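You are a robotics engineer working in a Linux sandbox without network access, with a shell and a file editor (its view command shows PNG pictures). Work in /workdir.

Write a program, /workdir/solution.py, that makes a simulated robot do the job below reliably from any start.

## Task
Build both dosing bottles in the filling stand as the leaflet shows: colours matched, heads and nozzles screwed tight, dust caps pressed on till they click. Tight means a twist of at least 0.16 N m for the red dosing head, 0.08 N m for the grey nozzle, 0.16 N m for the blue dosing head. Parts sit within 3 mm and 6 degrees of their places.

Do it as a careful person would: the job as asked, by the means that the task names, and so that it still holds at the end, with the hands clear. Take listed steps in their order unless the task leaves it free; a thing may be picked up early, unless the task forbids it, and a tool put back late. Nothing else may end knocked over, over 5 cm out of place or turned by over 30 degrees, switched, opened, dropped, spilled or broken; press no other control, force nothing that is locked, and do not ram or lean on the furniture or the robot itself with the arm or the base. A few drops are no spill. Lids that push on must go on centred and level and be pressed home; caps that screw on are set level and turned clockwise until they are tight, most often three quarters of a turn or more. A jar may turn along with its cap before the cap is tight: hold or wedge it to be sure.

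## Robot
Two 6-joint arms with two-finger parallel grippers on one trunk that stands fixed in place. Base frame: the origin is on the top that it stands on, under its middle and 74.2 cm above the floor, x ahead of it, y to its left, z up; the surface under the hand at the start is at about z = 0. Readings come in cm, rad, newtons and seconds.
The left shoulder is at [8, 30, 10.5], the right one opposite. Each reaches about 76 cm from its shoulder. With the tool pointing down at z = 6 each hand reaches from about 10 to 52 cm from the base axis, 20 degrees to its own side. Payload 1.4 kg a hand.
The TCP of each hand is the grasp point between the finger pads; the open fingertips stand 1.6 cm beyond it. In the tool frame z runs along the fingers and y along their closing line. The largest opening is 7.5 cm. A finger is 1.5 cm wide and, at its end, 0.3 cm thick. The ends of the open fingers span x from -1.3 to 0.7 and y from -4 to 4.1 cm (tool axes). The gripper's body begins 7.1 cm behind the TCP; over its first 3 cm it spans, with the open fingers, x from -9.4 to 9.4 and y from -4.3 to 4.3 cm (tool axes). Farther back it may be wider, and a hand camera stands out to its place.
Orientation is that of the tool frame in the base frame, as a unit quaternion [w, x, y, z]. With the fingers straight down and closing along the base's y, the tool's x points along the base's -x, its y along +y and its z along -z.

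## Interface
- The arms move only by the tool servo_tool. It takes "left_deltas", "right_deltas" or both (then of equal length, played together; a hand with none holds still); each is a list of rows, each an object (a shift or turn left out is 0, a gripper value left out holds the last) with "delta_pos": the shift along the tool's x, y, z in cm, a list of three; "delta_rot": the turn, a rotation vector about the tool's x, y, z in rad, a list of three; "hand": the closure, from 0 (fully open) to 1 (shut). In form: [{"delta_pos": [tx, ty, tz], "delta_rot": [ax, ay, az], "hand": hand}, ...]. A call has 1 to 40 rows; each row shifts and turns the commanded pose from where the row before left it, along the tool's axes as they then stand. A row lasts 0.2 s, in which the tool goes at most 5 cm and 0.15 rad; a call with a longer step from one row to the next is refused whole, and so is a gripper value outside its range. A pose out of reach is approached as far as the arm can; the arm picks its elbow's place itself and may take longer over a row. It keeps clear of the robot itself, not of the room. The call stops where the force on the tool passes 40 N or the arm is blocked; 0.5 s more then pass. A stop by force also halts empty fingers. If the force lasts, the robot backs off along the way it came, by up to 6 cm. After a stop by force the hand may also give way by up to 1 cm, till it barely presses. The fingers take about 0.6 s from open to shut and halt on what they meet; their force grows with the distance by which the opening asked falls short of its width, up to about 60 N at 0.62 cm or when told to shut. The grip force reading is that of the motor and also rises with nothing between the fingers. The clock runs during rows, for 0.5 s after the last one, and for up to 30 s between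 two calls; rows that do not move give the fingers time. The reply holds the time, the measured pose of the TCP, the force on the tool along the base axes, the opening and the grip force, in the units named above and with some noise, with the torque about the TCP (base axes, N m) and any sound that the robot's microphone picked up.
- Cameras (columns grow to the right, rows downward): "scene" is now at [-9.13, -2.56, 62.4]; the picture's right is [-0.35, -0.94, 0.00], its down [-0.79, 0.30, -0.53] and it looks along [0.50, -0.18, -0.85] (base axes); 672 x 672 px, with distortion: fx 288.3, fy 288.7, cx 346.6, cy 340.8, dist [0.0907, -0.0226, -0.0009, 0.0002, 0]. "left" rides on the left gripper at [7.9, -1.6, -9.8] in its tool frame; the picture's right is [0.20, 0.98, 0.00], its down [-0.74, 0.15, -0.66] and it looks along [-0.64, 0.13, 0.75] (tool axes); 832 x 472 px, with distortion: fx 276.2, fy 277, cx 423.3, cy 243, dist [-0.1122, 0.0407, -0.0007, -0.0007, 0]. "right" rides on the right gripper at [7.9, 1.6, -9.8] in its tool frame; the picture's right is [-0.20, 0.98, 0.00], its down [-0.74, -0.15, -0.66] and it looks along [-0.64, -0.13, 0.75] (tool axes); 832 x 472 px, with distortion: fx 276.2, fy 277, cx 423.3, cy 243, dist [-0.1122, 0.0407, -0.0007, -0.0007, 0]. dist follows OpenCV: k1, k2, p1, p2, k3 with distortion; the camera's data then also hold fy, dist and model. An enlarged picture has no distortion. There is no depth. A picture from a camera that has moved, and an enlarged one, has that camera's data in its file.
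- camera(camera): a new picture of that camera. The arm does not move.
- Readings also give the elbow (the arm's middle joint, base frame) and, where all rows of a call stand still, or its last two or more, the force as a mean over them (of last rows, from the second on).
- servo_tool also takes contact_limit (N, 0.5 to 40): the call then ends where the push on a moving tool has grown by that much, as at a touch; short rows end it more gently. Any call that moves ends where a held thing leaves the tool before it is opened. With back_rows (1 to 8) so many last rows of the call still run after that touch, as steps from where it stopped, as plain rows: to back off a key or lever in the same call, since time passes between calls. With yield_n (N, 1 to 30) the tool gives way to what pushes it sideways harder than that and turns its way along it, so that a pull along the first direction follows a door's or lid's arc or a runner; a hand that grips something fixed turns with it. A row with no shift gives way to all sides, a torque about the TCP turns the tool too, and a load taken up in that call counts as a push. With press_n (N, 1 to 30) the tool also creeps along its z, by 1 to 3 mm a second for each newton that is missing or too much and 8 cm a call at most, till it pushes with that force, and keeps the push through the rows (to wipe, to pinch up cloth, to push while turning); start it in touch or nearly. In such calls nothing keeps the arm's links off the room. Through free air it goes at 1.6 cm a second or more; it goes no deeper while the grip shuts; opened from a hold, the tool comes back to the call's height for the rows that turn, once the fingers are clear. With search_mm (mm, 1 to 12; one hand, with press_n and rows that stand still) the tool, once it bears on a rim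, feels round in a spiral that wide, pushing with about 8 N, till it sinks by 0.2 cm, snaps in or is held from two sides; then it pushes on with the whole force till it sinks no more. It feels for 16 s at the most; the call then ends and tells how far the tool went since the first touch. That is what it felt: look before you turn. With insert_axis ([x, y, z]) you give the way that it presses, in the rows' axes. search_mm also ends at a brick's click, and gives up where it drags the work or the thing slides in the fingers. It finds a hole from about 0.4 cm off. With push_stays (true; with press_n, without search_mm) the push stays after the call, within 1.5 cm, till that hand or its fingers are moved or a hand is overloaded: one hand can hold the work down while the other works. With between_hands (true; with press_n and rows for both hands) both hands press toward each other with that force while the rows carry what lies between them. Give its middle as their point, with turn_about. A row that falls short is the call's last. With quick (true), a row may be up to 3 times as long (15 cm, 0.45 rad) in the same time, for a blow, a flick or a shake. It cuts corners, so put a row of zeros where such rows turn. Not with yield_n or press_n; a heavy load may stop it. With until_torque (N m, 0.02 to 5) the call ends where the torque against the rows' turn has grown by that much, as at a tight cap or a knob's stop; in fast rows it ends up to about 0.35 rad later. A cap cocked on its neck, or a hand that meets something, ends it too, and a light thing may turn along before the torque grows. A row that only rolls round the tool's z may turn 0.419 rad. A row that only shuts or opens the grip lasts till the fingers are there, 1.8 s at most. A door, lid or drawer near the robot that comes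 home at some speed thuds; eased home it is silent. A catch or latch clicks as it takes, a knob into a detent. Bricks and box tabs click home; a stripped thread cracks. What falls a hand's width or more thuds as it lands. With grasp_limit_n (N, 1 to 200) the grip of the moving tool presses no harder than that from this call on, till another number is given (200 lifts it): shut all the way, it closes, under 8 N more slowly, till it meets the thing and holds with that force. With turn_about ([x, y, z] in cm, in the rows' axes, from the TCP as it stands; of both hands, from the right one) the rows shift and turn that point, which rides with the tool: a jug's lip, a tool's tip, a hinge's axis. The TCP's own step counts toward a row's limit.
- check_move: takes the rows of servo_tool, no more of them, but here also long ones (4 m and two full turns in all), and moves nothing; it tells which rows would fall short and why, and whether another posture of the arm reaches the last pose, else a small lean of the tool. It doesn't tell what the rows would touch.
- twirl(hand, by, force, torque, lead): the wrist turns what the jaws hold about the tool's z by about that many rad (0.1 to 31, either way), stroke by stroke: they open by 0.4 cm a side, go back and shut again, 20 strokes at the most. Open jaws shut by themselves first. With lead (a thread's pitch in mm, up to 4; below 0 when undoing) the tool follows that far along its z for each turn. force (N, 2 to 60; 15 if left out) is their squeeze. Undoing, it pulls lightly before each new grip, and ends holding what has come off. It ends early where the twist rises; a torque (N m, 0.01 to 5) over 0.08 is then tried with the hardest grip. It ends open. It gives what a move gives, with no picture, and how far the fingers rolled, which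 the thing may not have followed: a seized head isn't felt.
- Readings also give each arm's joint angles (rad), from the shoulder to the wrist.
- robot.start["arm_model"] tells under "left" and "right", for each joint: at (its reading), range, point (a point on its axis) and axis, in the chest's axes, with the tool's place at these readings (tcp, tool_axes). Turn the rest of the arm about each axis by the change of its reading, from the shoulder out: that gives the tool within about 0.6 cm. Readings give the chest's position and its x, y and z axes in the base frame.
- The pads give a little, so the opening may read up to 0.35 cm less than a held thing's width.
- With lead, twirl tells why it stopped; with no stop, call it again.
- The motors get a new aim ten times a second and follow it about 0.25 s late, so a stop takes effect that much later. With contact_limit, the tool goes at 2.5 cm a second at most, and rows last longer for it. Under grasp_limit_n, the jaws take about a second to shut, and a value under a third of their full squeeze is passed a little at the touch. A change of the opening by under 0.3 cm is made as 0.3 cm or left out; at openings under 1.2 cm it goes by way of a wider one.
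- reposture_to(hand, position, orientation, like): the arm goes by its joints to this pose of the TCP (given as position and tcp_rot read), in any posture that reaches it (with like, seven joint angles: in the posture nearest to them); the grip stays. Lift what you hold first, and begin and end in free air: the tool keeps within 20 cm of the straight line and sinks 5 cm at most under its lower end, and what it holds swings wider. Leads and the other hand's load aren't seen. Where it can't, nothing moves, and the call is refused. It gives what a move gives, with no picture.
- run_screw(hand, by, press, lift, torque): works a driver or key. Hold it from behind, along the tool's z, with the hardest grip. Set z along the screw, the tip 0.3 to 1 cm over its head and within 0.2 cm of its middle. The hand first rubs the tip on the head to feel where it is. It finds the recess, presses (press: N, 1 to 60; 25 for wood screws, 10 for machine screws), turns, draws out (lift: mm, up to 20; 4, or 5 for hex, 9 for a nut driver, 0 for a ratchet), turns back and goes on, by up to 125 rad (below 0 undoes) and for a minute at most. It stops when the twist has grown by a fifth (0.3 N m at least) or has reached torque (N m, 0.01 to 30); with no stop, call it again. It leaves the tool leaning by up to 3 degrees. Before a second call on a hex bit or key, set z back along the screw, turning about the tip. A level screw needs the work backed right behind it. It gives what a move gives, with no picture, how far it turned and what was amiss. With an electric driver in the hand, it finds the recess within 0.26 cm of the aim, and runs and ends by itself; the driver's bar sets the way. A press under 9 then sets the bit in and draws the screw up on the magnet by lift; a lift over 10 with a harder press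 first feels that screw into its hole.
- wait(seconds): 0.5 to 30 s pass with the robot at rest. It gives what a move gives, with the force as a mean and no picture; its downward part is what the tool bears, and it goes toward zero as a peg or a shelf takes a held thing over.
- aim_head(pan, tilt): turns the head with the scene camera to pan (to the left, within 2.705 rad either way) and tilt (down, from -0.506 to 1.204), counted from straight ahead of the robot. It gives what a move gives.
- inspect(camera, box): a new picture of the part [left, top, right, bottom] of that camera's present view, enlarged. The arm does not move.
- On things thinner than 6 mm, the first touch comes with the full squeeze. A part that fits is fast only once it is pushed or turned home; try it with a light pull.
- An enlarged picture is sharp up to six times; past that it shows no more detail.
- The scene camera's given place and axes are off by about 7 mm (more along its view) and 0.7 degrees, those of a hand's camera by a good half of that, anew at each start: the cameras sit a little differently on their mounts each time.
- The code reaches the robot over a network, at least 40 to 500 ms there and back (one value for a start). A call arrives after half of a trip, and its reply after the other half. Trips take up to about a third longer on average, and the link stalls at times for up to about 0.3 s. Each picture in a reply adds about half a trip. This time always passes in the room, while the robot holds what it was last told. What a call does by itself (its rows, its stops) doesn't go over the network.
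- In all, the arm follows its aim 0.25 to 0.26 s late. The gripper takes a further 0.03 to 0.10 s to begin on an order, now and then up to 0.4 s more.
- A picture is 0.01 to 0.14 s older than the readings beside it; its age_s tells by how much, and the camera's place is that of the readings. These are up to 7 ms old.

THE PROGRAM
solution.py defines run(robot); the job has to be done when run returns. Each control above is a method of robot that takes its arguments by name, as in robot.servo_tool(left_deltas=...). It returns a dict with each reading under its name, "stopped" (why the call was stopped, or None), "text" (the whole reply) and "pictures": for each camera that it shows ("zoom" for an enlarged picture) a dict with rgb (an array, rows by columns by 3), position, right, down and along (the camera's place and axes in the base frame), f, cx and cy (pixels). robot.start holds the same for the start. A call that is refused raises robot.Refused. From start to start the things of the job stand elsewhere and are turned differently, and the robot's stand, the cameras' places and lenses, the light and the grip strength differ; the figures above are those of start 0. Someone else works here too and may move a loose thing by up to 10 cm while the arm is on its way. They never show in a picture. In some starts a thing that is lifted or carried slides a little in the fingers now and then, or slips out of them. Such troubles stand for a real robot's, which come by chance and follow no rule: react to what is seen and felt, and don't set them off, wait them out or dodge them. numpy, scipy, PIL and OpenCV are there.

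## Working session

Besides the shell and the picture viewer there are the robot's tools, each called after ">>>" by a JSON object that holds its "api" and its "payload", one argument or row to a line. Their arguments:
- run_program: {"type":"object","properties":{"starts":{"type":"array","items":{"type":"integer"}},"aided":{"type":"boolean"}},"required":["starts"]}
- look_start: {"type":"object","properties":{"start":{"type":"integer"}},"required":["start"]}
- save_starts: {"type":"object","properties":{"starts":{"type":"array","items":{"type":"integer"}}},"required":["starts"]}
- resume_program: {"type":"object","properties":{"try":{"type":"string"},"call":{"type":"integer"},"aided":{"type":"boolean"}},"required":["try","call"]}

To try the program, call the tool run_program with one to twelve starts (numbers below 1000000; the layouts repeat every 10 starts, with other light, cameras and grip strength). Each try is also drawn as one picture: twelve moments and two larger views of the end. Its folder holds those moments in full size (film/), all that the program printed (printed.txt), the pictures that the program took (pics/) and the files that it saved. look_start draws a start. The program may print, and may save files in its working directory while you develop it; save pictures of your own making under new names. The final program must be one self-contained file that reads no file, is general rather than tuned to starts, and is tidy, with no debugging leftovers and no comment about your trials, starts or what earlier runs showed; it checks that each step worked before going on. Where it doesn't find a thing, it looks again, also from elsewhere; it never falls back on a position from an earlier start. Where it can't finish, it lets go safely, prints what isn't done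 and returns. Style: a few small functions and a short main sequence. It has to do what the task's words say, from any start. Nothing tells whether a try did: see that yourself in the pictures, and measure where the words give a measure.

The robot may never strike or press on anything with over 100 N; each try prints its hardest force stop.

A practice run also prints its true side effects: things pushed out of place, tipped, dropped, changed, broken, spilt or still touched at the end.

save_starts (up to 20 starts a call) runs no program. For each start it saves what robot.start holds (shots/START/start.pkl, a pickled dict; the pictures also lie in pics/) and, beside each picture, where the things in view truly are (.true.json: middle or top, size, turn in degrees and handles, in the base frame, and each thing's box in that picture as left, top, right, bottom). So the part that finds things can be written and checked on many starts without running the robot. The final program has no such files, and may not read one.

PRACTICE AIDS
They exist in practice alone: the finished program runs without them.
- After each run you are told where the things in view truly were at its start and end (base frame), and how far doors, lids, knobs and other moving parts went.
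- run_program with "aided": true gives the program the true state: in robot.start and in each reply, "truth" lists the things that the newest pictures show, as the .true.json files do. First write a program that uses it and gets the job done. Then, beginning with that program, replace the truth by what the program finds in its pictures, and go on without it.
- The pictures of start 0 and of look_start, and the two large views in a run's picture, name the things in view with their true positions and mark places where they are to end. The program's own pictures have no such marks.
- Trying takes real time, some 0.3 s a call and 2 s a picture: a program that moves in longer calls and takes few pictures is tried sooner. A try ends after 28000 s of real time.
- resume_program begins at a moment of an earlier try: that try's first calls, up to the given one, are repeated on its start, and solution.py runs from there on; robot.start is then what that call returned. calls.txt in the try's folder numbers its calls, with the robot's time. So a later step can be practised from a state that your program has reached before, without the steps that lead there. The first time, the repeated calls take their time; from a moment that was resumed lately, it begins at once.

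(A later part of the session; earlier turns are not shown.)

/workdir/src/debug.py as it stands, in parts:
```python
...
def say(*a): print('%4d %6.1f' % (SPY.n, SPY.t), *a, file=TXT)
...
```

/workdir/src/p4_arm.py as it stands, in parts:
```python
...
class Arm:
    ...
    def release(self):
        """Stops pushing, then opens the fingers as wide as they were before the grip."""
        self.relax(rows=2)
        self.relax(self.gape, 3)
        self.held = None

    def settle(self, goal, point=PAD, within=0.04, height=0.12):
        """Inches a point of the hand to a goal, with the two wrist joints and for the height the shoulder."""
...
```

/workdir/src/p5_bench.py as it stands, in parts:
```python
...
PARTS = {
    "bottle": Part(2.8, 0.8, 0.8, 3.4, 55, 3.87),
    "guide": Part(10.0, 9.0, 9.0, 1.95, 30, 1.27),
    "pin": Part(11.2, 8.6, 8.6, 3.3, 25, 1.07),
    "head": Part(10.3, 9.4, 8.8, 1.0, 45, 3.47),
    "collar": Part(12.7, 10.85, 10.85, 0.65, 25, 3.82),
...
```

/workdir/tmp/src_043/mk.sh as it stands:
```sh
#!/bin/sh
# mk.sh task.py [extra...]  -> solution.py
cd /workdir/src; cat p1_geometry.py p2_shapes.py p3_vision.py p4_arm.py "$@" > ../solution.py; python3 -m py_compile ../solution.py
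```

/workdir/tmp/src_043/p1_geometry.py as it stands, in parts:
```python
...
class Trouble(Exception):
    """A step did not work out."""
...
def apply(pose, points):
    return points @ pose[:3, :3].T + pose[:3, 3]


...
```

```bash
cd /workdir && cat src/p1_geometry.py src/p2_shapes.py src/p3_vision.py
```

```text
"""Builds both dosing bottles in the filling stand.

Things are found by fitting their outlines to the edges in the hand cameras' pictures. The same fits
calibrate the arms, whose readings are some degrees off. Lengths are in cm, angles in rad, forces in N;
a pose is a 4 x 4 matrix.
"""
from collections import namedtuple
from contextlib import suppress
from functools import lru_cache
from itertools import product

import cv2
import numpy as np
from numpy.linalg import inv, norm
from scipy.linalg import block_diag
from scipy.spatial.transform import Rotation


class Trouble(Exception):
    """A step did not work out."""


# ---------------------------------------------------------------- geometry

X, Y, Z = np.eye(3)


def shift(offset):
    pose = np.eye(4)
    pose[:3, 3] = offset
    return pose


def turn(vector):
    pose = np.eye(4)
    pose[:3, :3] = cv2.Rodrigues(np.array(vector, float))[0]
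    return pose


def twist(six):
    """The pose made of a shift and a rotation vector."""
    return shift(six[:3]) @ turn(six[3:])


def untwist(pose):
    return np.r_[pose[:3, 3], Rotation.from_matrix(pose[:3, :3]).as_rotvec()]


def apply(pose, points):
    return points @ pose[:3, :3].T + pose[:3, 3]


def unit(vectors):
    return vectors / (norm(vectors, axis=-1, keepdims=True) + 1e-12)


def aligning(a, b):
    """The shortest turn that takes direction a to direction b."""
    return turn(unit(np.cross(a, b)) * np.arctan2(norm(np.cross(a, b)), a @ b))


def line(start, end, step):
    """Poses on the straight way from start to end, about `step` apart."""
    way, swing = end[:3, 3] - start[:3, 3], untwist(inv(start) @ end)[3:]
    count = int(max(norm(way) / step, norm(swing) / 0.1)) + 1
    return [shift(way * k / count) @ start @ turn(swing * k / count) for k in range(1, count + 1)]


def jacobian(pose_of, values):
    """How a pose shifts and turns, along the outer axes, with each of the values that it depends on."""
    here = pose_of(values)
    columns = []
    for step in 1e-5 * np.eye(len(values)):
        there = pose_of(values + step)
        spin = there[:3, :3] @ here[:3, :3].T
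        columns.append(np.r_[there[:3, 3] - here[:3, 3], spin[2, 1], spin[0, 2], spin[1, 0]])
    return np.array(columns).T / 1e-5


# ---------------------------------------------------------------- kinematics of one arm

SHOULDER = np.array([2.0, 0, 10.5])
UPPER_ARM = np.array([0, 0, 26.405])
FOREARM = np.array([24.5, 0, 6.005])
WRIST = 7.41
TCP = np.array([4.39, 0, 16.63])
LOW = np.array([-2.583, -1.536, 0.035, -1.536, -1.536, -2.059])
HIGH = np.array([2.583, 2.059, 3.054, 1.536, 1.536, 2.059])
DOWN = turn(np.pi * Y)


def forward(q):
    """The tool's pose over the arm's foot at joint angles q."""
    pose = turn(q[0] * Z) @ shift(SHOULDER) @ turn(q[1] * Y) @ shift(UPPER_ARM)
    pose = pose @ turn((q[2] - np.pi / 2) * Y) @ shift(FOREARM) @ turn((q[3] - np.pi / 2) * Y)
    return pose @ shift(-WRIST * Z) @ turn(-q[4] * X) @ turn(-q[5] * Z) @ DOWN @ shift(TCP)


def inverse(pose):
    """The joint angles for a pose over the arm's foot; not numbers where it is too far."""
    centre = pose @ shift(-TCP)
    swing = np.arctan2(centre[1, 3], centre[0, 3])
    centre = turn(-swing * Z) @ centre
    pitch, tip = np.arctan2(-centre[0, 2], -centre[2, 2]), -np.arcsin(centre[1, 2])
    reach = centre[:3, 3] + WRIST * np.array([np.sin(pitch), 0, np.cos(pitch)]) - SHOULDER
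    a, b, c = norm(UPPER_ARM), norm(FOREARM), norm(reach)
    if c >= a + b:
        return np.full(6, np.nan)
    shoulder = np.arctan2(reach[0], reach[2]) - np.arccos((a * a + c * c - b * b) / (2 * a * c))
    elbow = np.pi - np.arccos((a * a + b * b - c * c) / (2 * a * b)) + np.arctan2(FOREARM[2], FOREARM[0])
    rest = inv(turn(pitch * Y) @ turn(-tip * X)) @ centre @ DOWN
    roll = -np.arctan2(rest[1, 0], rest[0, 0])
    return np.array([swing, shoulder, elbow, pitch - shoulder - elbow + np.pi, tip, roll])


# ---------------------------------------------------------------- shapes
# A shape gives the edges that it may show to an eye (points and directions), spots of known colour,
# and how deep a point lies inside it.

# Cross-sections: radius, height, 1 at a visible rim, and the colour from there to the next row.
SECTIONS = {
    "nothing": [(0, 0, 0, None)],
    "bottle": [(0, 0, 0, None), (1.85, 0, 0, None), (2.004, 0.22, 1, None), (2.004, 4.8, 1, "own"),
               (2.004, 6.1, 1, "brown"), (1.886, 6.69, 0, "brown"), (1.685, 7.09, 0, "brown"),
               (1.167, 7.67, 0, "brown"), (1.167, 8.13, 0, None), (1.225, 8.18, 0, "brown"), (1.225, 8.72, 0, None),
               (1.159, 9.18, 1, None), (0.932, 9.18, 1, None), (0.932, 7, 0, None), (0, 7, 0, None)],
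    "guide": [(0.26, 0.06, 0, None), (0.831, 0.06, 1, "green"), (0.831, 0.99, 0, None), (1.203, 0.99, 1, None),
              (1.203, 1.29, 1, "green"), (0.685, 1.29, 1, "green"), (0.685, 2.14, 1, None),
              (0.641, 2.2, 1, "green"), (0.42, 2.2, 1, None), (0.272, 2.04, 1, None)],
    "pin": [(0, 0, 0, None), (0.13, 0, 0, None), (0.244, 0.17, 1, None), (0.244, 2.52, 0, None),
            (0.594, 2.52, 1, "steel"), (0.594, 3.43, 1, "steel"), (0.495, 3.55, 1, "steel"),
            (0.245, 3.55, 1, "steel"), (0.245, 4.94, 1, None), (0.116, 5.14, 1, None), (0, 5.14, 0, None)],
    "holder": [(0.32, 0, 0, None), (0.893, 0, 1, None), (0.893, 1.5, 1, None), (0.352, 1.5, 1, None)],
    "head": [(1.3, 0, 0, None), (1.6, 0, 0, None), (1.771, 0.2, 1, "own"), (1.771, 1.8, 1, None),
             (1.632, 2.02, 0, "white"), (1.393, 2.02, 0, None), (1.393, 2.87, 1, None), (1.244, 2.87, 0, "white"),
             (1.244, 3.87, 1, "white"), (0.741, 3.87, 0, "white"), (0.741, 5.24, 1, None), (0.647, 5.36, 1, None),
             (0.333, 5.36, 1, None), (0.333, 3.7, 0, None), (1.3, 1.6, 0, None)],
    "collar": [(1.44, 0, 1, None), (1.98, 0, 1, "black"), (1.98, 0.76, 1, None), (1.92, 0.82, 0, "black"),
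               (1.49, 0.82, 0, None), (1.42, 0.75, 1, "black")],
    "nozzle": [(0.75, 0, 0, None), (1.07, 0, 0, None), (1.129, 0.08, 1, "grey"), (1.129, 1.07, 1, None),
               (1.072, 1.3, 1, "grey"), (0.498, 2.27, 0, None), (0.394, 2.56, 1, None), (0.138, 2.56, 1, None),
               (0.138, 1.3, 0, None), (0.75, 1.3, 0, None)],
    "cap": [(1.4, 0, 0, None), (1.595, 0, 1, "own"), (1.595, 3.99, 1, None), (1.397, 4.19, 1, "own"),
            (0, 4.19, 0, None), (0, 4.05, 0, None), (1.4, 3.9, 0, None)],
}


def circle(radius, height, gap):
    angles = np.linspace(0, 2 * np.pi, int(2 * np.pi * radius / gap) + 8, endpoint=False)
    outward = np.c_[np.cos(angles), np.sin(angles), 0 * angles]
    return np.c_[radius * outward + height * Z, np.cross(Z, outward)]


def girth(pose, radius, *heights):
    """Points round a pose's axis at some heights."""
    return apply(pose, np.vstack([circle(radius, height, 2)[:, :3] for height in heights]))


def stroke(start, end, gap):
    start, end = np.array(start, float), np.array(end, float)
    count = max(int(norm(end - start) / gap), 1)
    points = start + (end - start) * (np.arange(count)[:, None] + 0.5) / count
    return np.c_[points, np.tile(unit(end - start), (count, 1))]


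class Lathe:
    """Round pieces on one axis, each given by its kind and the height of its foot."""
    CELL = 0.02

    def __init__(self, colour, *pieces):
        self.colour, self.pieces, self.sides = colour, pieces, []
        grid = np.zeros((1000, 150), np.uint8)
        for kind, foot in pieces:
            rows = [(r, z + foot, rim, colour if paint == "own" else paint) for r, z, rim, paint in SECTIONS[kind]]
            self.sides += [row + after[:2] for row, after in zip(rows, rows[1:] + rows[:1])]
            corners = (np.array([row[:2] for row in rows]) + [0, 1]) / self.CELL
            cv2.fillPoly(grid, [np.round(corners).astype(np.int32)], 1)
        inside, outside = (cv2.distanceTransform(g, cv2.DIST_L2, 3) for g in (grid, 1 - grid))
        self.field = (inside - outside - grid) * self.CELL
        self.radius, self.height = np.max([side[:2] for side in self.sides], axis=0)

    def edges(self, eye, gap=0.1):
        found = [np.zeros((0, 6))] + [circle(r, z, gap) for r, z, rim, *_ in self.sides if rim]
        for r, z, _, _, r2, z2 in self.sides:
            graze = (r + (r2 - r) / (z2 - z) * (eye[2] - z)) / norm(eye[:2]) if z2 > z and r else 1
            if abs(graze) < 1:
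                for angle in np.arctan2(eye[1], eye[0]) + np.arccos(graze) * np.array([1, -1]):
                    outward = np.cos(angle) * X + np.sin(angle) * Y
                    found.append(stroke(r * outward + z * Z, r2 * outward + z2 * Z, gap))
        return np.vstack(found)

    def spots(self, eye):
        around = circle(1, 0, 2)[:, :3]
        return [((r + r2) / 2 * outward + (z + z2) / 2 * Z, paint)
                for (r, z, _, paint, r2, z2), outward in product(self.sides, around)
                if paint and unit((z2 - z) * outward + (r - r2) * Z) @ unit(eye) > 0.4]

    def depth(self, points):
        row = np.clip((points[..., 2] + 1) / self.CELL + 0.5, 0, 999).astype(int)
        column = np.minimum(np.hypot(points[..., 0], points[..., 1]) / self.CELL + 0.5, 149).astype(int)
        return self.field[row, column]


lathe = lru_cache(None)(Lathe)


class Stand:
    """The filling stand: a block with two round pockets and a colour mark before each."""
    LENGTH, WIDTH, TOP, FLOOR, BORE = 9.91, 3.55, 2.8, 0.8, 2.09
    POCKETS = {"red": -5.57, "blue": 5.57}
    MARK, MARK_ROWS, MARK_HEIGHTS = 1.8, (-2.45, -3.36), (0.69, 2.2)

    def edges(self, eye, gap=0.1):
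        x, y, z, gap = self.LENGTH, self.WIDTH, self.TOP, 2 * gap
        found = [stroke((0.8 - x, s * y, z), (x - 0.8, s * y, z), gap) for s in (1, -1)]
        found += [stroke((s * x, 0.8 - y, z), (s * x, y - 0.8, z), gap) for s in (1, -1)]
        for middle in self.POCKETS.values():
            found += [circle(self.BORE, h, gap) + [middle, 0, 0, 0, 0, 0] for h in (z, self.FLOOR)]
            ends = middle - self.MARK, middle + self.MARK
            for rows in ([(row, z) for row in self.MARK_ROWS], [(-y, h) for h in self.MARK_HEIGHTS]):
                found += [stroke((ends[0], *row), (ends[1], *row), gap) for row in rows]
                found += [stroke((end, *rows[0]), (end, *rows[1]), gap) for end in ends]
        return np.vstack(found)

    def spots(self, _eye):
        return [(np.array([middle + x, np.mean(self.MARK_ROWS), self.TOP]), colour)
                for colour, middle in self.POCKETS.items() for x in (0, -1.2, 1.2)]

    def depth(self, points):
        x, y, z = np.moveaxis(points, -1, 0)
        pocket = np.maximum(np.hypot(abs(x) - self.POCKETS["blue"], y) - self.BORE, self.FLOOR - z)
        return np.minimum.reduce([self.LENGTH - abs(x), self.WIDTH - abs(y), self.TOP - z, pocket])


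class Fingers:
    """Both fingers in the tool's frame; y counts from a pad's face outward."""
    OUTER = np.array([(0.5, 0.28, 1.5), (0.49, 0.755, -1.2), (0.55, 2.41, -5.3)])
    BACK = np.array([(0.45, 0, 1.56), (-0.62, 0, 1.55), (-1.89, 0, 0.13), (-2.9, 0, -1.46)])

    def __init__(self, opening):
        self.half = opening / 2

    def edges(self, eye, gap=0.1):
        outer = np.vstack([self.OUTER[:2], self.OUTER[1:].mean(axis=0)])
        ridges = [(ridge + self.half * Y) * [1, side, 1] for ridge in (outer, self.BACK) for side in (1, -1)]
        return np.vstack([stroke(a, b, gap)[1:-1] for ridge in ridges for a, b in zip(ridge, ridge[1:])])

    def depth(self, points):
        x, y, z = np.moveaxis(points, -1, 0)
        y = abs(y) - self.half
        back = np.interp(z, self.BACK[:0:-1, 2], self.BACK[:0:-1, 0]) + np.minimum(z + 1.46, 0)
        thickness = np.interp(z, self.OUTER[::-1, 2], self.OUTER[::-1, 1])
        taper = np.clip((x - back) / (0.5 - back + 1e-6), 0, 1) ** 0.5
        finger = np.minimum.reduce([y, thickness * taper - y, 0.5 - x, x - back, 1.56 - z])
        return np.maximum(finger, np.minimum(-7 - z, 1.2 - x))


class Thing:
    """A shape with its pose (in the hand's frame when held) and how far that may be off, along its own axes."""

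    def __init__(self, shape, pose, spread=(0,) * 6, held=False, pivot=0):
        self.shape, self.pose, self.spread, self.held, self.pivot = shape, pose, spread, held, pivot

    @property
    def place(self):
        return self.pose[:3, 3]


RAY = np.r_[np.arange(0.04, 1, 0.04), np.arange(1, 16, 0.12)]


def in_sight(shape, points, eye, others=()):
    """Which points the eye sees past their shape and other shapes, given with the pose into their frames."""
    rays = points[:, None] + unit(eye - points)[:, None] * RAY[:, None]
    clear = shape.depth(rays).max(axis=1, initial=-1) < 0.02
    for other, into in others:
        clear[clear] = other.depth(apply(into, rays[clear])).max(axis=1, initial=-1) < -0.07
    return clear


# ---------------------------------------------------------------- pictures

# Colours as the logarithms of red over green, blue over green, and brightness: their means and spreads.
COLOURS = {
    "red": ((1.2, -0.15, 4.1), (0.4, 0.25, 0.7)), "blue": ((-0.33, 0.57, 4.4), (0.25, 0.25, 0.7)),
    "green": ((-0.48, -0.42, 4.5), (0.2, 0.17, 0.7)), "brown": ((0.35, -0.18, 4.0), (0.25, 0.2, 0.6)),
    "white": ((0.04, -0.06, 5.2), (0.15, 0.15, 0.4)), "grey": ((0.04, -0.05, 4.2), (0.15, 0.18, 0.4)),
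    "black": ((0.04, -0.04, 3.7), (0.15, 0.18, 0.45)), "steel": ((0.07, -0.1, 4.75), (0.2, 0.25, 0.6)),
}


class Picture:
    """A camera picture with the lookups that finding and fitting need."""

    def __init__(self, data):
        self.focal = np.array([data["f"], data.get("fy", data["f"])])
        self.centre = np.array([data["cx"], data["cy"]])
        self.lens = data.get("dist", np.zeros(5))
        self.image = cv2.GaussianBlur(data["rgb"].astype(np.float32), (0, 0), 0.8)
        self.size = np.array(self.image.shape[1::-1])
        red, green, blue = np.moveaxis(np.log(self.image + 10), -1, 0)
        self.tones = np.dstack([red - green, blue - green, (red + green + blue) / 3])
        soft = cv2.GaussianBlur(np.log(self.image + 25), (0, 0), 1.0)
        gx, gy = cv2.Sobel(soft, -1, 1, 0) / 8, cv2.Sobel(soft, -1, 0, 1) / 8
        xx, xy, yy = (gx * gx).sum(2), (gx * gy).sum(2), (gy * gy).sum(2)
        strength = np.sqrt(xx + yy) + 1e-6
        self.grain = np.dstack([xx - yy, 2 * xy]) / (strength * (strength + 0.025))[..., None]

    def project(self, points):
        flat = np.clip(points[..., :2] / np.maximum(points[..., 2:], 0.1), -3, 3)
        k1, k2, p1, p2, k3 = self.lens
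        square = (flat ** 2).sum(-1, keepdims=True)
        skew = np.array([p2, p1])
        scale = 1 + square * (k1 + square * (k2 + square * k3)) + 2 * (flat @ skew)[..., None]
        return self.centre + self.focal * (flat * scale + square * skew)

    def outline(self, points, directions):
        """Pixels of edge points, and the directions across the edge there."""
        pixels = self.project(points)
        along = unit(self.project(points + 0.01 * directions) - pixels)
        return pixels, along[..., ::-1] * [-1, 1]

    def shows(self, pixels):
        return ((pixels > 4) & (pixels < self.size - 5)).all(-1)

    def lookup(self, layer, pixels):
        spot = np.clip(pixels + 0.5, 0, self.size - 1).astype(int)
        return layer[spot[..., 1], spot[..., 0]]

    def edge_score(self, pixels, across):
        """From -1 to 1: how well the picture's edges at these pixels run the expected way."""
        wanted = np.stack([across[..., 0] ** 2 - across[..., 1] ** 2, 2 * across.prod(-1)], -1)
        return (self.lookup(self.grain, pixels) * wanted).sum(-1) * self.shows(pixels)

    def colour_score(self, pixels, colours):
        mean, spread = np.moveaxis([COLOURS[colour] for colour in colours], 1, 0)
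        return np.exp(-0.5 * (((self.lookup(self.tones, pixels) - mean) / spread) ** 2).sum(-1)) * self.shows(pixels)

    def nearest_edges(self, pixels, across, window):
        """How far across each pixel the likeliest edge lies, and how clear it is."""
        steps = np.arange(-window - 2, window + 3)
        cuts = 0
        for aside in (-2, 0, 2):
            at = (pixels + aside * across[:, ::-1] * [1, -1])[:, None] + steps[:, None] * across[:, None]
            cuts = cuts + cv2.remap(self.image, at.astype(np.float32), None, cv2.INTER_LINEAR) / 3
        slope = norm(cuts[:, 2:] - cuts[:, :-2], axis=2) / 2
        inner, rows = slope[:, 1:-1], np.arange(len(pixels))
        contrast = inner / (cuts[:, 2:-2].mean(2) + 25) * ((inner >= slope[:, :-2]) & (inner >= slope[:, 2:]))
        best = (contrast / (contrast + 0.04) * np.exp(-1.4 * (steps[2:-2] / window) ** 2)).argmax(1)
        before, peak, after = (slope[rows, best + k] for k in range(3))
        offset = best - window + np.clip(0.5 * (before - after) / (before - 2 * peak + after - 1e-9), -0.5, 0.5)
        return offset, np.clip((contrast[rows, best] - 0.008) / (contrast[rows, best] + 0.02), 0, 1)


def pattern_scores(picture, camera, shape, lie, cells, steepness):
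    """How well a shape, turned by `lie` relative to the line of sight, would match at each of the cells."""
    eye = lie[:3, :3].T @ (30 * (np.cos(steepness) * X + np.sin(steepness) * Z))
    edges = shape.edges(eye, 0.25)
    edges = edges[in_sight(shape, edges[:, :3], eye)]
    edges = edges[np.linspace(0, len(edges) - 1, 60).astype(int)]
    spots, colours = map(np.array, zip(*shape.spots(eye)))
    seen = in_sight(shape, spots, eye)
    spots, colours = spots[seen], colours[seen]
    toward = unit((camera[:3, 3] - cells) * [1, 1, 0])
    axes = camera[:3, :3].T @ np.stack([toward, np.cross(Z, toward), 0 * toward + Z], -1) @ lie[:3, :3]
    origins = (apply(inv(camera), cells + lie[2, 3] * Z))[:, None]
    hits = picture.colour_score(picture.project(origins + spots @ axes.mT), colours)
    scores = np.min([hits[:, colours == colour].mean(1) for colour in set(colours)], axis=0)
    likely = scores > 0.25
    outline = picture.outline(origins[likely] + edges[:, :3] @ axes[likely].mT, edges[:, 3:] @ axes[likely].mT)
    scores[likely] = np.sqrt(scores[likely]) * picture.edge_score(*outline).mean(1)
    return scores * likely


ANY_YAW = [turn(angle * Z) for angle in np.arange(0, 2 * np.pi, 0.09)]


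def search(picture, camera, shape, centre, reach, lies=(np.eye(4),), step=0.2):
    """The likeliest poses of a shape that rests within reach of a centre, with their scores, best first."""
    offsets = np.mgrid[-reach:reach:step, -reach:reach:step, 0:1].reshape(3, -1).T
    cells = centre + offsets[norm(offsets, axis=1) < reach]
    in_camera = apply(inv(camera), cells)
    cells = cells[picture.shows(picture.project(in_camera)) & (norm(in_camera, axis=1) < 52)]
    sight = unit(camera[:3, 3] - cells)
    bands = np.minimum(np.round(np.arcsin(sight[:, 2]) / 0.28), 4) * 0.28
    scores = np.zeros((len(lies), len(cells)))
    for (k, lie), band in product(enumerate(lies), np.unique(bands)):
        scores[k, bands == band] = pattern_scores(picture, camera, shape, lie, cells[bands == band], band)
    found = []
    while len(found) < 3 and scores.max(initial=0) > 0.1:
        k, at = np.unravel_index(scores.argmax(), scores.shape)
        facing = turn(np.arctan2(sight[at, 1], sight[at, 0]) * Z)
        found.append((scores[k, at], shift(cells[at]) @ facing @ lies[k]))
        scores[:, norm(cells - cells[at], axis=1) < 3] = 0
    return found


class Fit:
    """Finds the arm's errors and the things' poses that best explain pictures from one standpoint."""

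    def __init__(self, arm, things, wide, zoom=None):
        self.arm, self.things = arm, things
        self.start = np.r_[arm.error, np.zeros(6 * len(things))]
        self.doubt = block_diag(arm.doubt, *[np.diag(np.square(t.spread) + 1e-8) for t in things])
        self.state, self.left = self.start, self.doubt
        self.slopes = [jacobian(lambda state: self.in_camera(k, state), self.state) for k in range(len(things))]
        self.trace()
        for k, slack in product(range(len(things)), (2, 0.7)):
            self.slide(wide, k, slack)
        self.trace()
        for window in (5, 4, 3, 2):
            self.refine([(wide, window)])
        if zoom:
            self.left = inv(0.97 * inv(self.doubt) + 0.03 * inv(self.left))
            for k in range(len(things)):
                self.slide(zoom, k, 1)
            for window in (7, 5, 4, 3, 3):
                self.refine([(wide, 2), (zoom, window)])

    def change(self, k, state=None):
        return (self.state if state is None else state)[len(self.arm.error):][6 * k:6 * k + 6]

    def pose(self, k, state):
        thing = self.things[k]
        return thing.pose @ shift(thing.pivot * Z) @ twist(self.change(k, state)) @ shift(-thing.pivot * Z)

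    def in_camera(self, k, state):
        if self.things[k].held:
            return inv(self.arm.mount @ twist(state[MOUNT])) @ shift(state[FINGERS]) @ self.pose(k, state)
        return inv(self.arm.camera(state)) @ self.pose(k, state)

    def trace(self):
        """Works out which edges of each thing the camera can see."""
        poses = [self.in_camera(k, self.state) for k in range(len(self.things))]
        self.edges = []
        for thing, pose in zip(self.things, poses):
            others = [(t.shape, inv(p) @ pose) for t, p in zip(self.things, poses) if t is not thing]
            edges = thing.shape.edges(inv(pose)[:3, 3])
            self.edges.append(edges[in_sight(thing.shape, edges[:, :3], inv(pose)[:3, 3], others)])

    def outline(self, picture, k):
        """A thing's edge pixels, the directions across them, their motion with the state, and their scale."""
        pose = self.in_camera(k, self.state)
        points = apply(pose, self.edges[k][:, :3])
        pixels, across = picture.outline(points, self.edges[k][:, 3:] @ pose[:3, :3].T)
        shown = picture.shows(pixels)
        points, pixels = points[shown], pixels[shown]
        per_cm = np.stack([picture.project(points + 1e-3 * axis) - pixels for axis in (X, Y, Z)], -1) / 1e-3
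        motion = np.concatenate([per_cm, np.cross((points - pose[:3, 3])[:, None], per_cm)], -1) @ self.slopes[k]
        return pixels, across[shown], motion, picture.focal[0] / norm(pose[:3, 3])

    def slide(self, picture, k, slack):
        """Tries a thing's outline all over the four main ways in which it is in doubt, and keeps the best."""
        pixels, across, motion, _ = self.outline(picture, k)
        if len(pixels) < 20:
            return
        pixels, across, motion = (values[::len(pixels) // 90 + 1] for values in (pixels, across, motion))
        root = np.linalg.cholesky(self.left)
        _, sizes, modes = np.linalg.svd(np.vstack(motion @ root), full_matrices=False)
        sizes, modes = sizes[:4] / np.sqrt(len(pixels)), root @ modes[:4].T
        steps = max(1.8, (np.maximum(sizes, 1).prod() / 200) ** 0.25) / sizes
        tries = np.stack(np.meshgrid(*[np.arange(-(3.5 // s), 3.5 // s + 1) * s for s in steps]), -1).reshape(-1, 4)
        tries = tries[norm(tries, axis=1) < 3.5]
        scores = np.concatenate([picture.edge_score(pixels + np.tensordot(some, motion @ modes, (1, 2)), across).mean(1)
                                 for some in np.array_split(tries, len(tries) // 4000 + 1)])
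        self.state = self.state + modes @ tries[np.argmax(scores - 0.008 * (tries ** 2).sum(1))]
        self.left = self.left - modes * (1 - np.minimum(slack * steps, 1) ** 2) @ modes.T

    def refine(self, views):
        """Pulls all outlines onto the nearest edges, and notes which share of each outline lies on one."""
        rows, self.matches = [], np.zeros(len(self.things))
        for (picture, window), k in product(views, range(len(self.things))):
            pixels, across, motion, scale = self.outline(picture, k)
            if len(pixels) >= 20:
                offsets, clarity = picture.nearest_edges(pixels, across, window)
                noise = np.hypot(0.4, 0.012 * scale)
                self.matches[k] = np.mean((abs(offsets) < 1.5 * noise) * np.minimum(3 * clarity, 1))
                weights = clarity ** 2 / noise ** 2 * min(1, 60 / len(pixels))
                rows.append(np.c_[offsets, weights, 0 * offsets + window / 4, (across[..., None] * motion).sum(1)])
        if not rows:
            return
        rows, prior, step = np.vstack(rows), inv(self.doubt), 0 * self.state
        (offsets, weights, tolerance), slopes = rows.T[:3], rows[:, 3:]
        for _ in range(4):
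            weighted = slopes.T * weights / (1 + ((offsets - slopes @ step) / tolerance) ** 2)
            self.left = inv(prior + weighted @ slopes)
            step = self.left @ (weighted @ offsets + prior @ (self.start - self.state))
        self.state = self.state + step

    def accept(self):
        """Takes the result over into the arm's calibration and the things."""
        count = len(self.arm.error)
        self.arm.error, self.arm.doubt = self.state[:count], self.left[:count, :count]
        for thing, pose in [(thing, self.pose(k, self.state)) for k, thing in enumerate(self.things)]:
            thing.pose = pose
```

```bash
cd /workdir && cat > src/fault3.py <<'E'

# ============ fault injection: slips over the stack ============
COUNT = {}
_las = look_at_stack
def look_at_stack(bench, arm, colour, kind):
    COUNT[colour, kind] = COUNT.get((colour, kind), 0) + 1
    if COUNT[colour, kind] == 2 and (colour, kind) in (('blue', 'bottle'), ('red', 'guide'), ('blue', 'pin'), ('blue', 'head'), ('red', 'collar'), ('blue', 'nozzle'), ('red', 'cap')):
        say('!! INJECT slip', colour, kind)
        axis = _las(bench, arm, colour, kind)
        arm.settle(apply(axis, (PARTS[kind].enters + 0.1) * Z), arm.held.place, height=0.15)
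        held = arm.held; arm.release(); arm.held = held
        real = arm.opening; arm.opening = 0.0
    return _las(bench, arm, colour, kind)
_pr = press_on
FIRST = set()
def press_on(bench, arm, colour):
    if colour == 'blue' and not FIRST:
        FIRST.add(1); say('!! INJECT no click'); arm.release(); raise Trouble('injected')
    return _pr(bench, arm, colour)
E
sh src/mk.sh p5_bench.py p6_job.py debug.py fault3.py
```

```text
(no output)
```

>>> {"api": "run_program", "payload": {
  "starts": [182,183],
  "aided": true
}}

```text
start 182: the program ran to its end; ended at 1925 s after 1002 calls; force stops 0; side effects: none; picture: runs/045_start182/film.png
truly, at the start (base frame, cm): filling stand middle [23.7, -39.5, 1.4], turned -78.0 degrees; iron oxide bottle middle [21.8, -2.6, 5.0], turned -85.0 degrees; pin guide middle [16.3, -15.1, 1.5], turned -85.0 degrees; dosing pin middle [22.5, -8.5, 3.0], turned -85.0 degrees; hanger collar middle [15.2, -3.2, 0.8], turned -85.0 degrees; cobalt oxide bottle middle [18.9, -76.1, 5.0], turned -93.0 degrees; pin guide middle [12.9, -63.8, 1.5], turned -93.0 degrees; dosing pin middle [19.4, -70.2, 3.0], turned -93.0 degrees; hanger collar middle [12.3, -75.8, 0.8], turned -93.0 degrees; red dosing head middle [23.4, -20.5, 3.1], turned 95.0 degrees; grey nozzle middle [16.8, -21.1, 1.7], turned 95.0 degrees; red dust cap middle [15.8, -9.1, 2.5], turned 95.0 degrees; blue dosing head middle [19.8, -58.2, 3.1], turned 87.0 degrees; grey nozzle middle [13.2, -57.8, 1.7], turned 87.0 degrees; blue dust cap middle [12.6, -69.8, 2.5], turned 87.0 degrees; towel middle [32.5, 18.2, 1.7], its own corners [[28.6, 10.9, 0.1], [24.9, 20.5, 0.1], [29.6, 32.8, 0.1], [45.9, 15.1, 0.1]], 34% lying open
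truly, at the end (base frame, cm): filling stand middle [23.7, -39.5, 1.4], turned -78.0 degrees; iron oxide bottle middle [22.6, -34.0, 5.4], turned -94.0 degrees; hanger collar middle [22.6, -34.0, 11.2], turned 82.0 degrees; cobalt oxide bottle middle [24.9, -45.1, 5.4], turned -23.0 degrees; hanger collar middle [24.9, -45.1, 11.2], turned -154.0 degrees; red dosing head middle [22.6, -34.0, 11.5], turned 125.0 degrees; red dust cap middle [22.6, -34.0, 13.8], turned 29.0 degrees; blue dosing head middle [24.9, -45.1, 11.5], turned 146.0 degrees; blue dust cap middle [24.9, -45.1, 13.8], turned 128.0 degrees; beige head tray middle [16.1, -67.0, 1.0], turned -93.0 degrees; dosing bottle leaflet middle [47.5, -32.4, 13.3], turned -93.0 degrees
blue bottle: the bottle has slipped out
red bottle: the guide has slipped out
blue bottle: the pin has slipped out
blue bottle: the head has slipped out
red bottle: the collar has slipped out
blue bottle: the nozzle has slipped out
red bottle: the cap has slipped out

start 183: the program ran to its end; ended at 1718 s after 974 calls; force stops 0; side effects: none; picture: runs/045_start183/film.png
truly, at the start (base frame, cm): filling stand middle [21.6, -38.4, 1.4], turned -122.0 degrees; iron oxide bottle middle [21.0, -2.6, 5.0], turned -84.0 degrees; pin guide middle [15.6, -15.2, 1.5], turned -84.0 degrees; dosing pin middle [21.8, -8.6, 3.0], turned -84.0 degrees; hanger collar middle [14.5, -3.3, 0.8], turned -84.0 degrees; cobalt oxide bottle middle [19.0, -75.0, 5.0], turned -103.0 degrees; pin guide middle [15.2, -61.8, 1.5], turned -103.0 degrees; dosing pin middle [20.5, -69.2, 3.0], turned -103.0 degrees; hanger collar middle [12.6, -73.5, 0.8], turned -103.0 degrees; red dosing head middle [22.8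, -20.6, 3.1], turned 96.0 degrees; grey nozzle middle [16.2, -21.2, 1.7], turned 96.0 degrees; red dust cap middle [15.0, -9.3, 2.5], turned 96.0 degrees; blue dosing head middle [23.0, -57.4, 3.1], turned 77.0 degrees; grey nozzle middle [16.5, -55.9, 1.7], turned 77.0 degrees; blue dust cap middle [13.9, -67.7, 2.5], turned 77.0 degrees; dosing bottle leaflet middle [44.6, -28.7, 13.3], turned -90.0 degrees
truly, at the end (base frame, cm): filling stand middle [21.6, -38.4, 1.4], turned -122.0 degrees; iron oxide bottle middle [24.6, -33.6, 5.4], turned -51.0 degrees; hanger collar middle [24.6, -33.6, 11.2], turned 77.0 degrees; cobalt oxide bottle middle [18.7, -43.1, 5.4], turned -48.0 degrees; hanger collar middle [18.7, -43.1, 11.2], turned -177.0 degrees; red dosing head middle [24.6, -33.6, 11.5], turned 161.0 degrees; red dust cap middle [24.6, -33.6, 13.8], turned 21.0 degrees; blue dosing head middle [18.7, -43.1, 11.5], turned 136.0 degrees; blue dust cap middle [18.7, -43.0, 14.0], turned 110.0 degrees; beige head tray middle [17.9, -65.5, 1.0], turned -103.0 degrees; dosing bottle leaflet middle [44.6, -28.7, 13.3], turned -90.0 degrees
blue bottle: the bottle has slipped out
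red bottle: the guide has slipped out
blue bottle: the pin has slipped out
blue bottle: the head has slipped out
red bottle: the collar has slipped out
blue bottle: the nozzle has slipped out
red bottle: the cap has slipped out
```

```bash
cd /workdir && grep -n "INJECT\|TROUBLE\|is_seated\|heard" runs/045_start183/log.txt | cut -c1-260 | tail -50; echo; awk '/INJECT no click/{f=1} f' runs/045_start183/log.txt | cut -c1-260 | head -50
```

```text
98: 157  302.3    is_seated True | bottle d[-0.06  0.07] z0.8 t0 y-155.0
119: 182  343.1 !! INJECT slip blue bottle
124: 189  350.4 !! TROUBLE in look_at_stack the bottle has slipped out
125: 189  350.4 !! TROUBLE in insert the bottle has slipped out
128: 194  356.0    is_seated True | bottle d[-0.05  0.02] z0.8 t0 y-81.0
132: 199  361.1    is_seated True | bottle d[-0.05  0.02] z0.8 t0 y-81.0
153: 224  400.4 !! INJECT slip red guide
158: 230  406.7 !! TROUBLE in look_at_stack the guide has slipped out
159: 230  406.7 !! TROUBLE in insert the guide has slipped out
162: 235  410.7    is_seated True | bottle d[-0.06  0.07] z0.8 t0 y-155.0; guide d[-0.06  0.07] z9.0 t0 y-135.0
166: 240  415.8    is_seated True | bottle d[-0.06  0.07] z0.8 t0 y-155.0; guide d[-0.06  0.07] z9.0 t0 y-135.0
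196: 274  462.4    is_seated True | bottle d[-0.05  0.02] z0.8 t0 y-80.0; guide d[-0.05  0.02] z9.0 t0 y-69.0
226: 308  514.1    is_seated True | bottle d[-0.06  0.07] z0.8 t0 y-155.0; guide d[-0.06  0.17] z9.0 t0 y-136.0; pin d[-0.16  0.17] z8.6 t0 y-147.0
247: 331  550.5 !! INJECT slip blue pin
252: 338  558.2 !! TROUBLE in look_at_stack the pin has slipped out
253: 338  558.2 !! TROUBLE in insert the pin has slipped out
256: 343  562.1    is_seated True | bottle d[-0.05  0.02] z0.8 t0 y-80.0; guide d[-0.05  0.02] z9.0 t0 y-69.0; pin d[-0.05  0.02] z8.6 t0 y-79.0
260: 348  567.2    is_seated True | bottle d[-0.05  0.02] z0.8 t0 y-80.0; guide d[-0.05  0.02] z9.0 t0 y-69.0; pin d[-0.05  0.02] z8.6 t0 y-79.0
327: 438  745.9    is_seated True | bottle d[ 0.15 -0.02] z0.8 t0 y67.0; guide d[ 0.15 -0.02] z9.0 t0 y87.0; pin d[ 0.15 -0.02] z8.6 t0 y76.0; head d[ 0.15 -0.02] z8.8 t0 y-81.0
348: 459  780.8 !! INJECT slip blue head
353: 467  789.6 !! TROUBLE in look_at_stack the head has slipped out
354: 467  789.6 !! TROUBLE in insert the head has slipped out
357: 472  795.0    is_seated True | bottle d[-0.05  0.02] z0.8 t0 y-81.0; guide d[-0.05  0.02] z9.0 t0 y-69.0; pin d[-0.15 -0.08] z8.6 t0 y-79.0; head d[-0.05  0.02] z9.4 t0 y104.0
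403: 542  950.6    is_seated True | bottle d[0.05 0.03] z0.8 t0 y62.0; guide d[0.05 0.03] z9.0 t0 y76.0; pin d[0.05 0.03] z8.6 t0 y66.0; head d[0.05 0.03] z8.8 t0 y-113.0
424: 565  993.3 !! INJECT slip red collar
429: 571  999.7 !! TROUBLE in look_at_stack the collar has slipped out
430: 571  999.7 !! TROUBLE in insert the collar has slipped out
433: 576 1004.1    is_seated True | bottle d[ 0.15 -0.12] z0.8 t0 y67.0; guide d[ 0.15 -0.02] z9.0 t0 y87.0; pin d[ 0.15 -0.02] z8.6 t0 y76.0; collar d[ 0.05 -0.02] z10.8 t0 y-165.0; head d[ 0.15 -0.12] z8.8 t0 y-81.0
437: 581 1009.4    is_seated True | bottle d[ 0.15 -0.12] z0.8 t0 y67.0; guide d[ 0.15 -0.02] z9.0 t0 y87.0; pin d[ 0.15 -0.02] z8.6 t0 y76.0; collar d[ 0.05 -0.02] z10.8 t0 y-165.0; head d[ 0.15 -0.12] z8.8 t0 y-81.0
467: 614 1060.4    is_seated True | bottle d[0.05 0.03] z0.8 t0 y62.0; guide d[0.05 0.03] z9.0 t0 y76.0; pin d[0.05 0.03] z8.6 t0 y66.0; collar d[0.05 0.03] z10.8 t0 y-67.0; head d[0.05 0.03] z8.8 t0 y-113.0
553: 756 1324.6    is_seated True | bottle d[0.04 0.08] z0.8 t0 y-51.0; guide d[0.04 0.08] z9.0 t0 y-32.0; pin d[0.04 0.08] z8.6 t0 y-42.0; collar d[0.04 0.08] z10.8 t0 y77.0; head d[0.04 0.08] z8.8 t0 y161.0; nozzle d[0.04 0.08] z13.0 t0 y-43.0
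574: 776 1357.1 !! INJECT slip blue nozzle
579: 783 1364.9 !! TROUBLE in look_at_stack the nozzle has slipped out
580: 783 1364.9 !! TROUBLE in insert the nozzle has slipped out
583: 788 1369.5    is_seated True | bottle d[0.05 0.03] z0.8 t0 y62.0; guide d[0.05 0.03] z9.0 t0 y76.0; pin d[0.05 0.03] z8.6 t0 y66.0; collar d[0.05 0.03] z10.8 t0 y-67.0; head d[0.05 0.03] z8.8 t0 y-113.0; nozzle d[0.05 0.03] z13.5 t0 y92.0
643: 890 1583.4    is_seated True | bottle d[0.05 0.03] z0.8 t0 y-48.0; guide d[0.05 0.13] z9.0 t0 y-34.0; pin d[0.05 0.13] z8.6 t0 y-44.0; collar d[0.05 0.03] z10.8 t0 y-177.0; head d[0.05 0.03] z8.8 t0 y136.0; nozzle d[0.05 0.03] z13.0 t0 y-19.0
664: 910 1622.4 !! INJECT slip red cap
669: 917 1630.3 !! TROUBLE in look_at_stack the cap has slipped out
670: 917 1630.3 !! TROUBLE in insert the cap has slipped out
673: 922 1635.1    is_seated True | bottle d[0.04 0.08] z0.8 t0 y-51.0; guide d[0.04 0.08] z9.0 t0 y-32.0; pin d[0.04 0.08] z8.6 t0 y-42.0; collar d[0.04 0.08] z10.8 t0 y77.0; head d[0.04 0.08] z8.8 t0 y161.0; nozzle d[0.04 0.08] z13.0 t0 y-43.0; cap d[0.04 0.
681:   !! call 928 heard snap
685: 935 1655.4    is_seated True | bottle d[0.04 0.08] z0.8 t0 y-51.0; guide d[0.04 0.08] z9.0 t0 y-32.0; pin d[0.04 0.08] z8.6 t0 y-42.0; collar d[0.04 0.08] z10.8 t0 y77.0; head d[0.04 0.08] z8.8 t0 y161.0; nozzle d[0.04 0.08] z13.0 t0 y-43.0; cap d[0.04 0.
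713: 962 1700.0 !! INJECT no click
714:   !! call 964 heard snap
717: 969 1707.8    is_seated True | bottle d[0.05 0.03] z0.8 t0 y-48.0; guide d[0.05 0.13] z9.0 t0 y-34.0; pin d[0.05 0.13] z8.6 t0 y-44.0; collar d[0.05 0.03] z10.8 t0 y-177.0; head d[0.05 0.03] z8.8 t0 y136.0; nozzle d[0.05 0.03] z13.0 t0 y-19.0; cap d[0.04 

 962 1700.0 !! INJECT no click
   !! call 964 heard snap
 967 1707.8    glide  miss [-0.01  0.07 -0.3 ] tcp [ 18.47 -42.84  18.05] F [ 0.   1.  -1.5] Mz 0.03 open 5.48
 969 1707.8 fit cap 0.92 [-0.03  0.05  0.09] [-0.3  0.2] | nozzle* 0.76 [-0.06 -0.04  0.01] [-0.4 -0. ] | stand 0.93 | cap* 0.73 [-0.04 -0.01  0.  ] [-0.3  0.2] | fingers 0.89 cam [-0.026  0.03   0.015 -0.002 -0.    -0.   ]
 969 1707.8    is_seated True | bottle d[0.05 0.03] z0.8 t0 y-48.0; guide d[0.05 0.13] z9.0 t0 y-34.0; pin d[0.05 0.13] z8.6 t0 y-44.0; collar d[0.05 0.03] z10.8 t0 y-177.0; head d[0.05 0.03] z8.8 t0 y136.0; nozzle d[0.05 0.03] z13.0 t0 y-19.0; cap d[0.04 0.13
 969 1707.8 >> free_hand
 972 1713.3    glide  miss [-0.06  0.06 -0.22] tcp [ 18.39 -42.82  18.81] F [-1.   1.7 -0.9] Mz 0.03 open 5.48
 972 1713.3 >> park
 974 1718.1    glide  miss [-0.05  0.1  -0.18] tcp [ 12.45 -59.57  14.9 ] F [-0.2  3.  -1.8] Mz -0.02 open 5.48
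 974 1718.1 cpu 73
```

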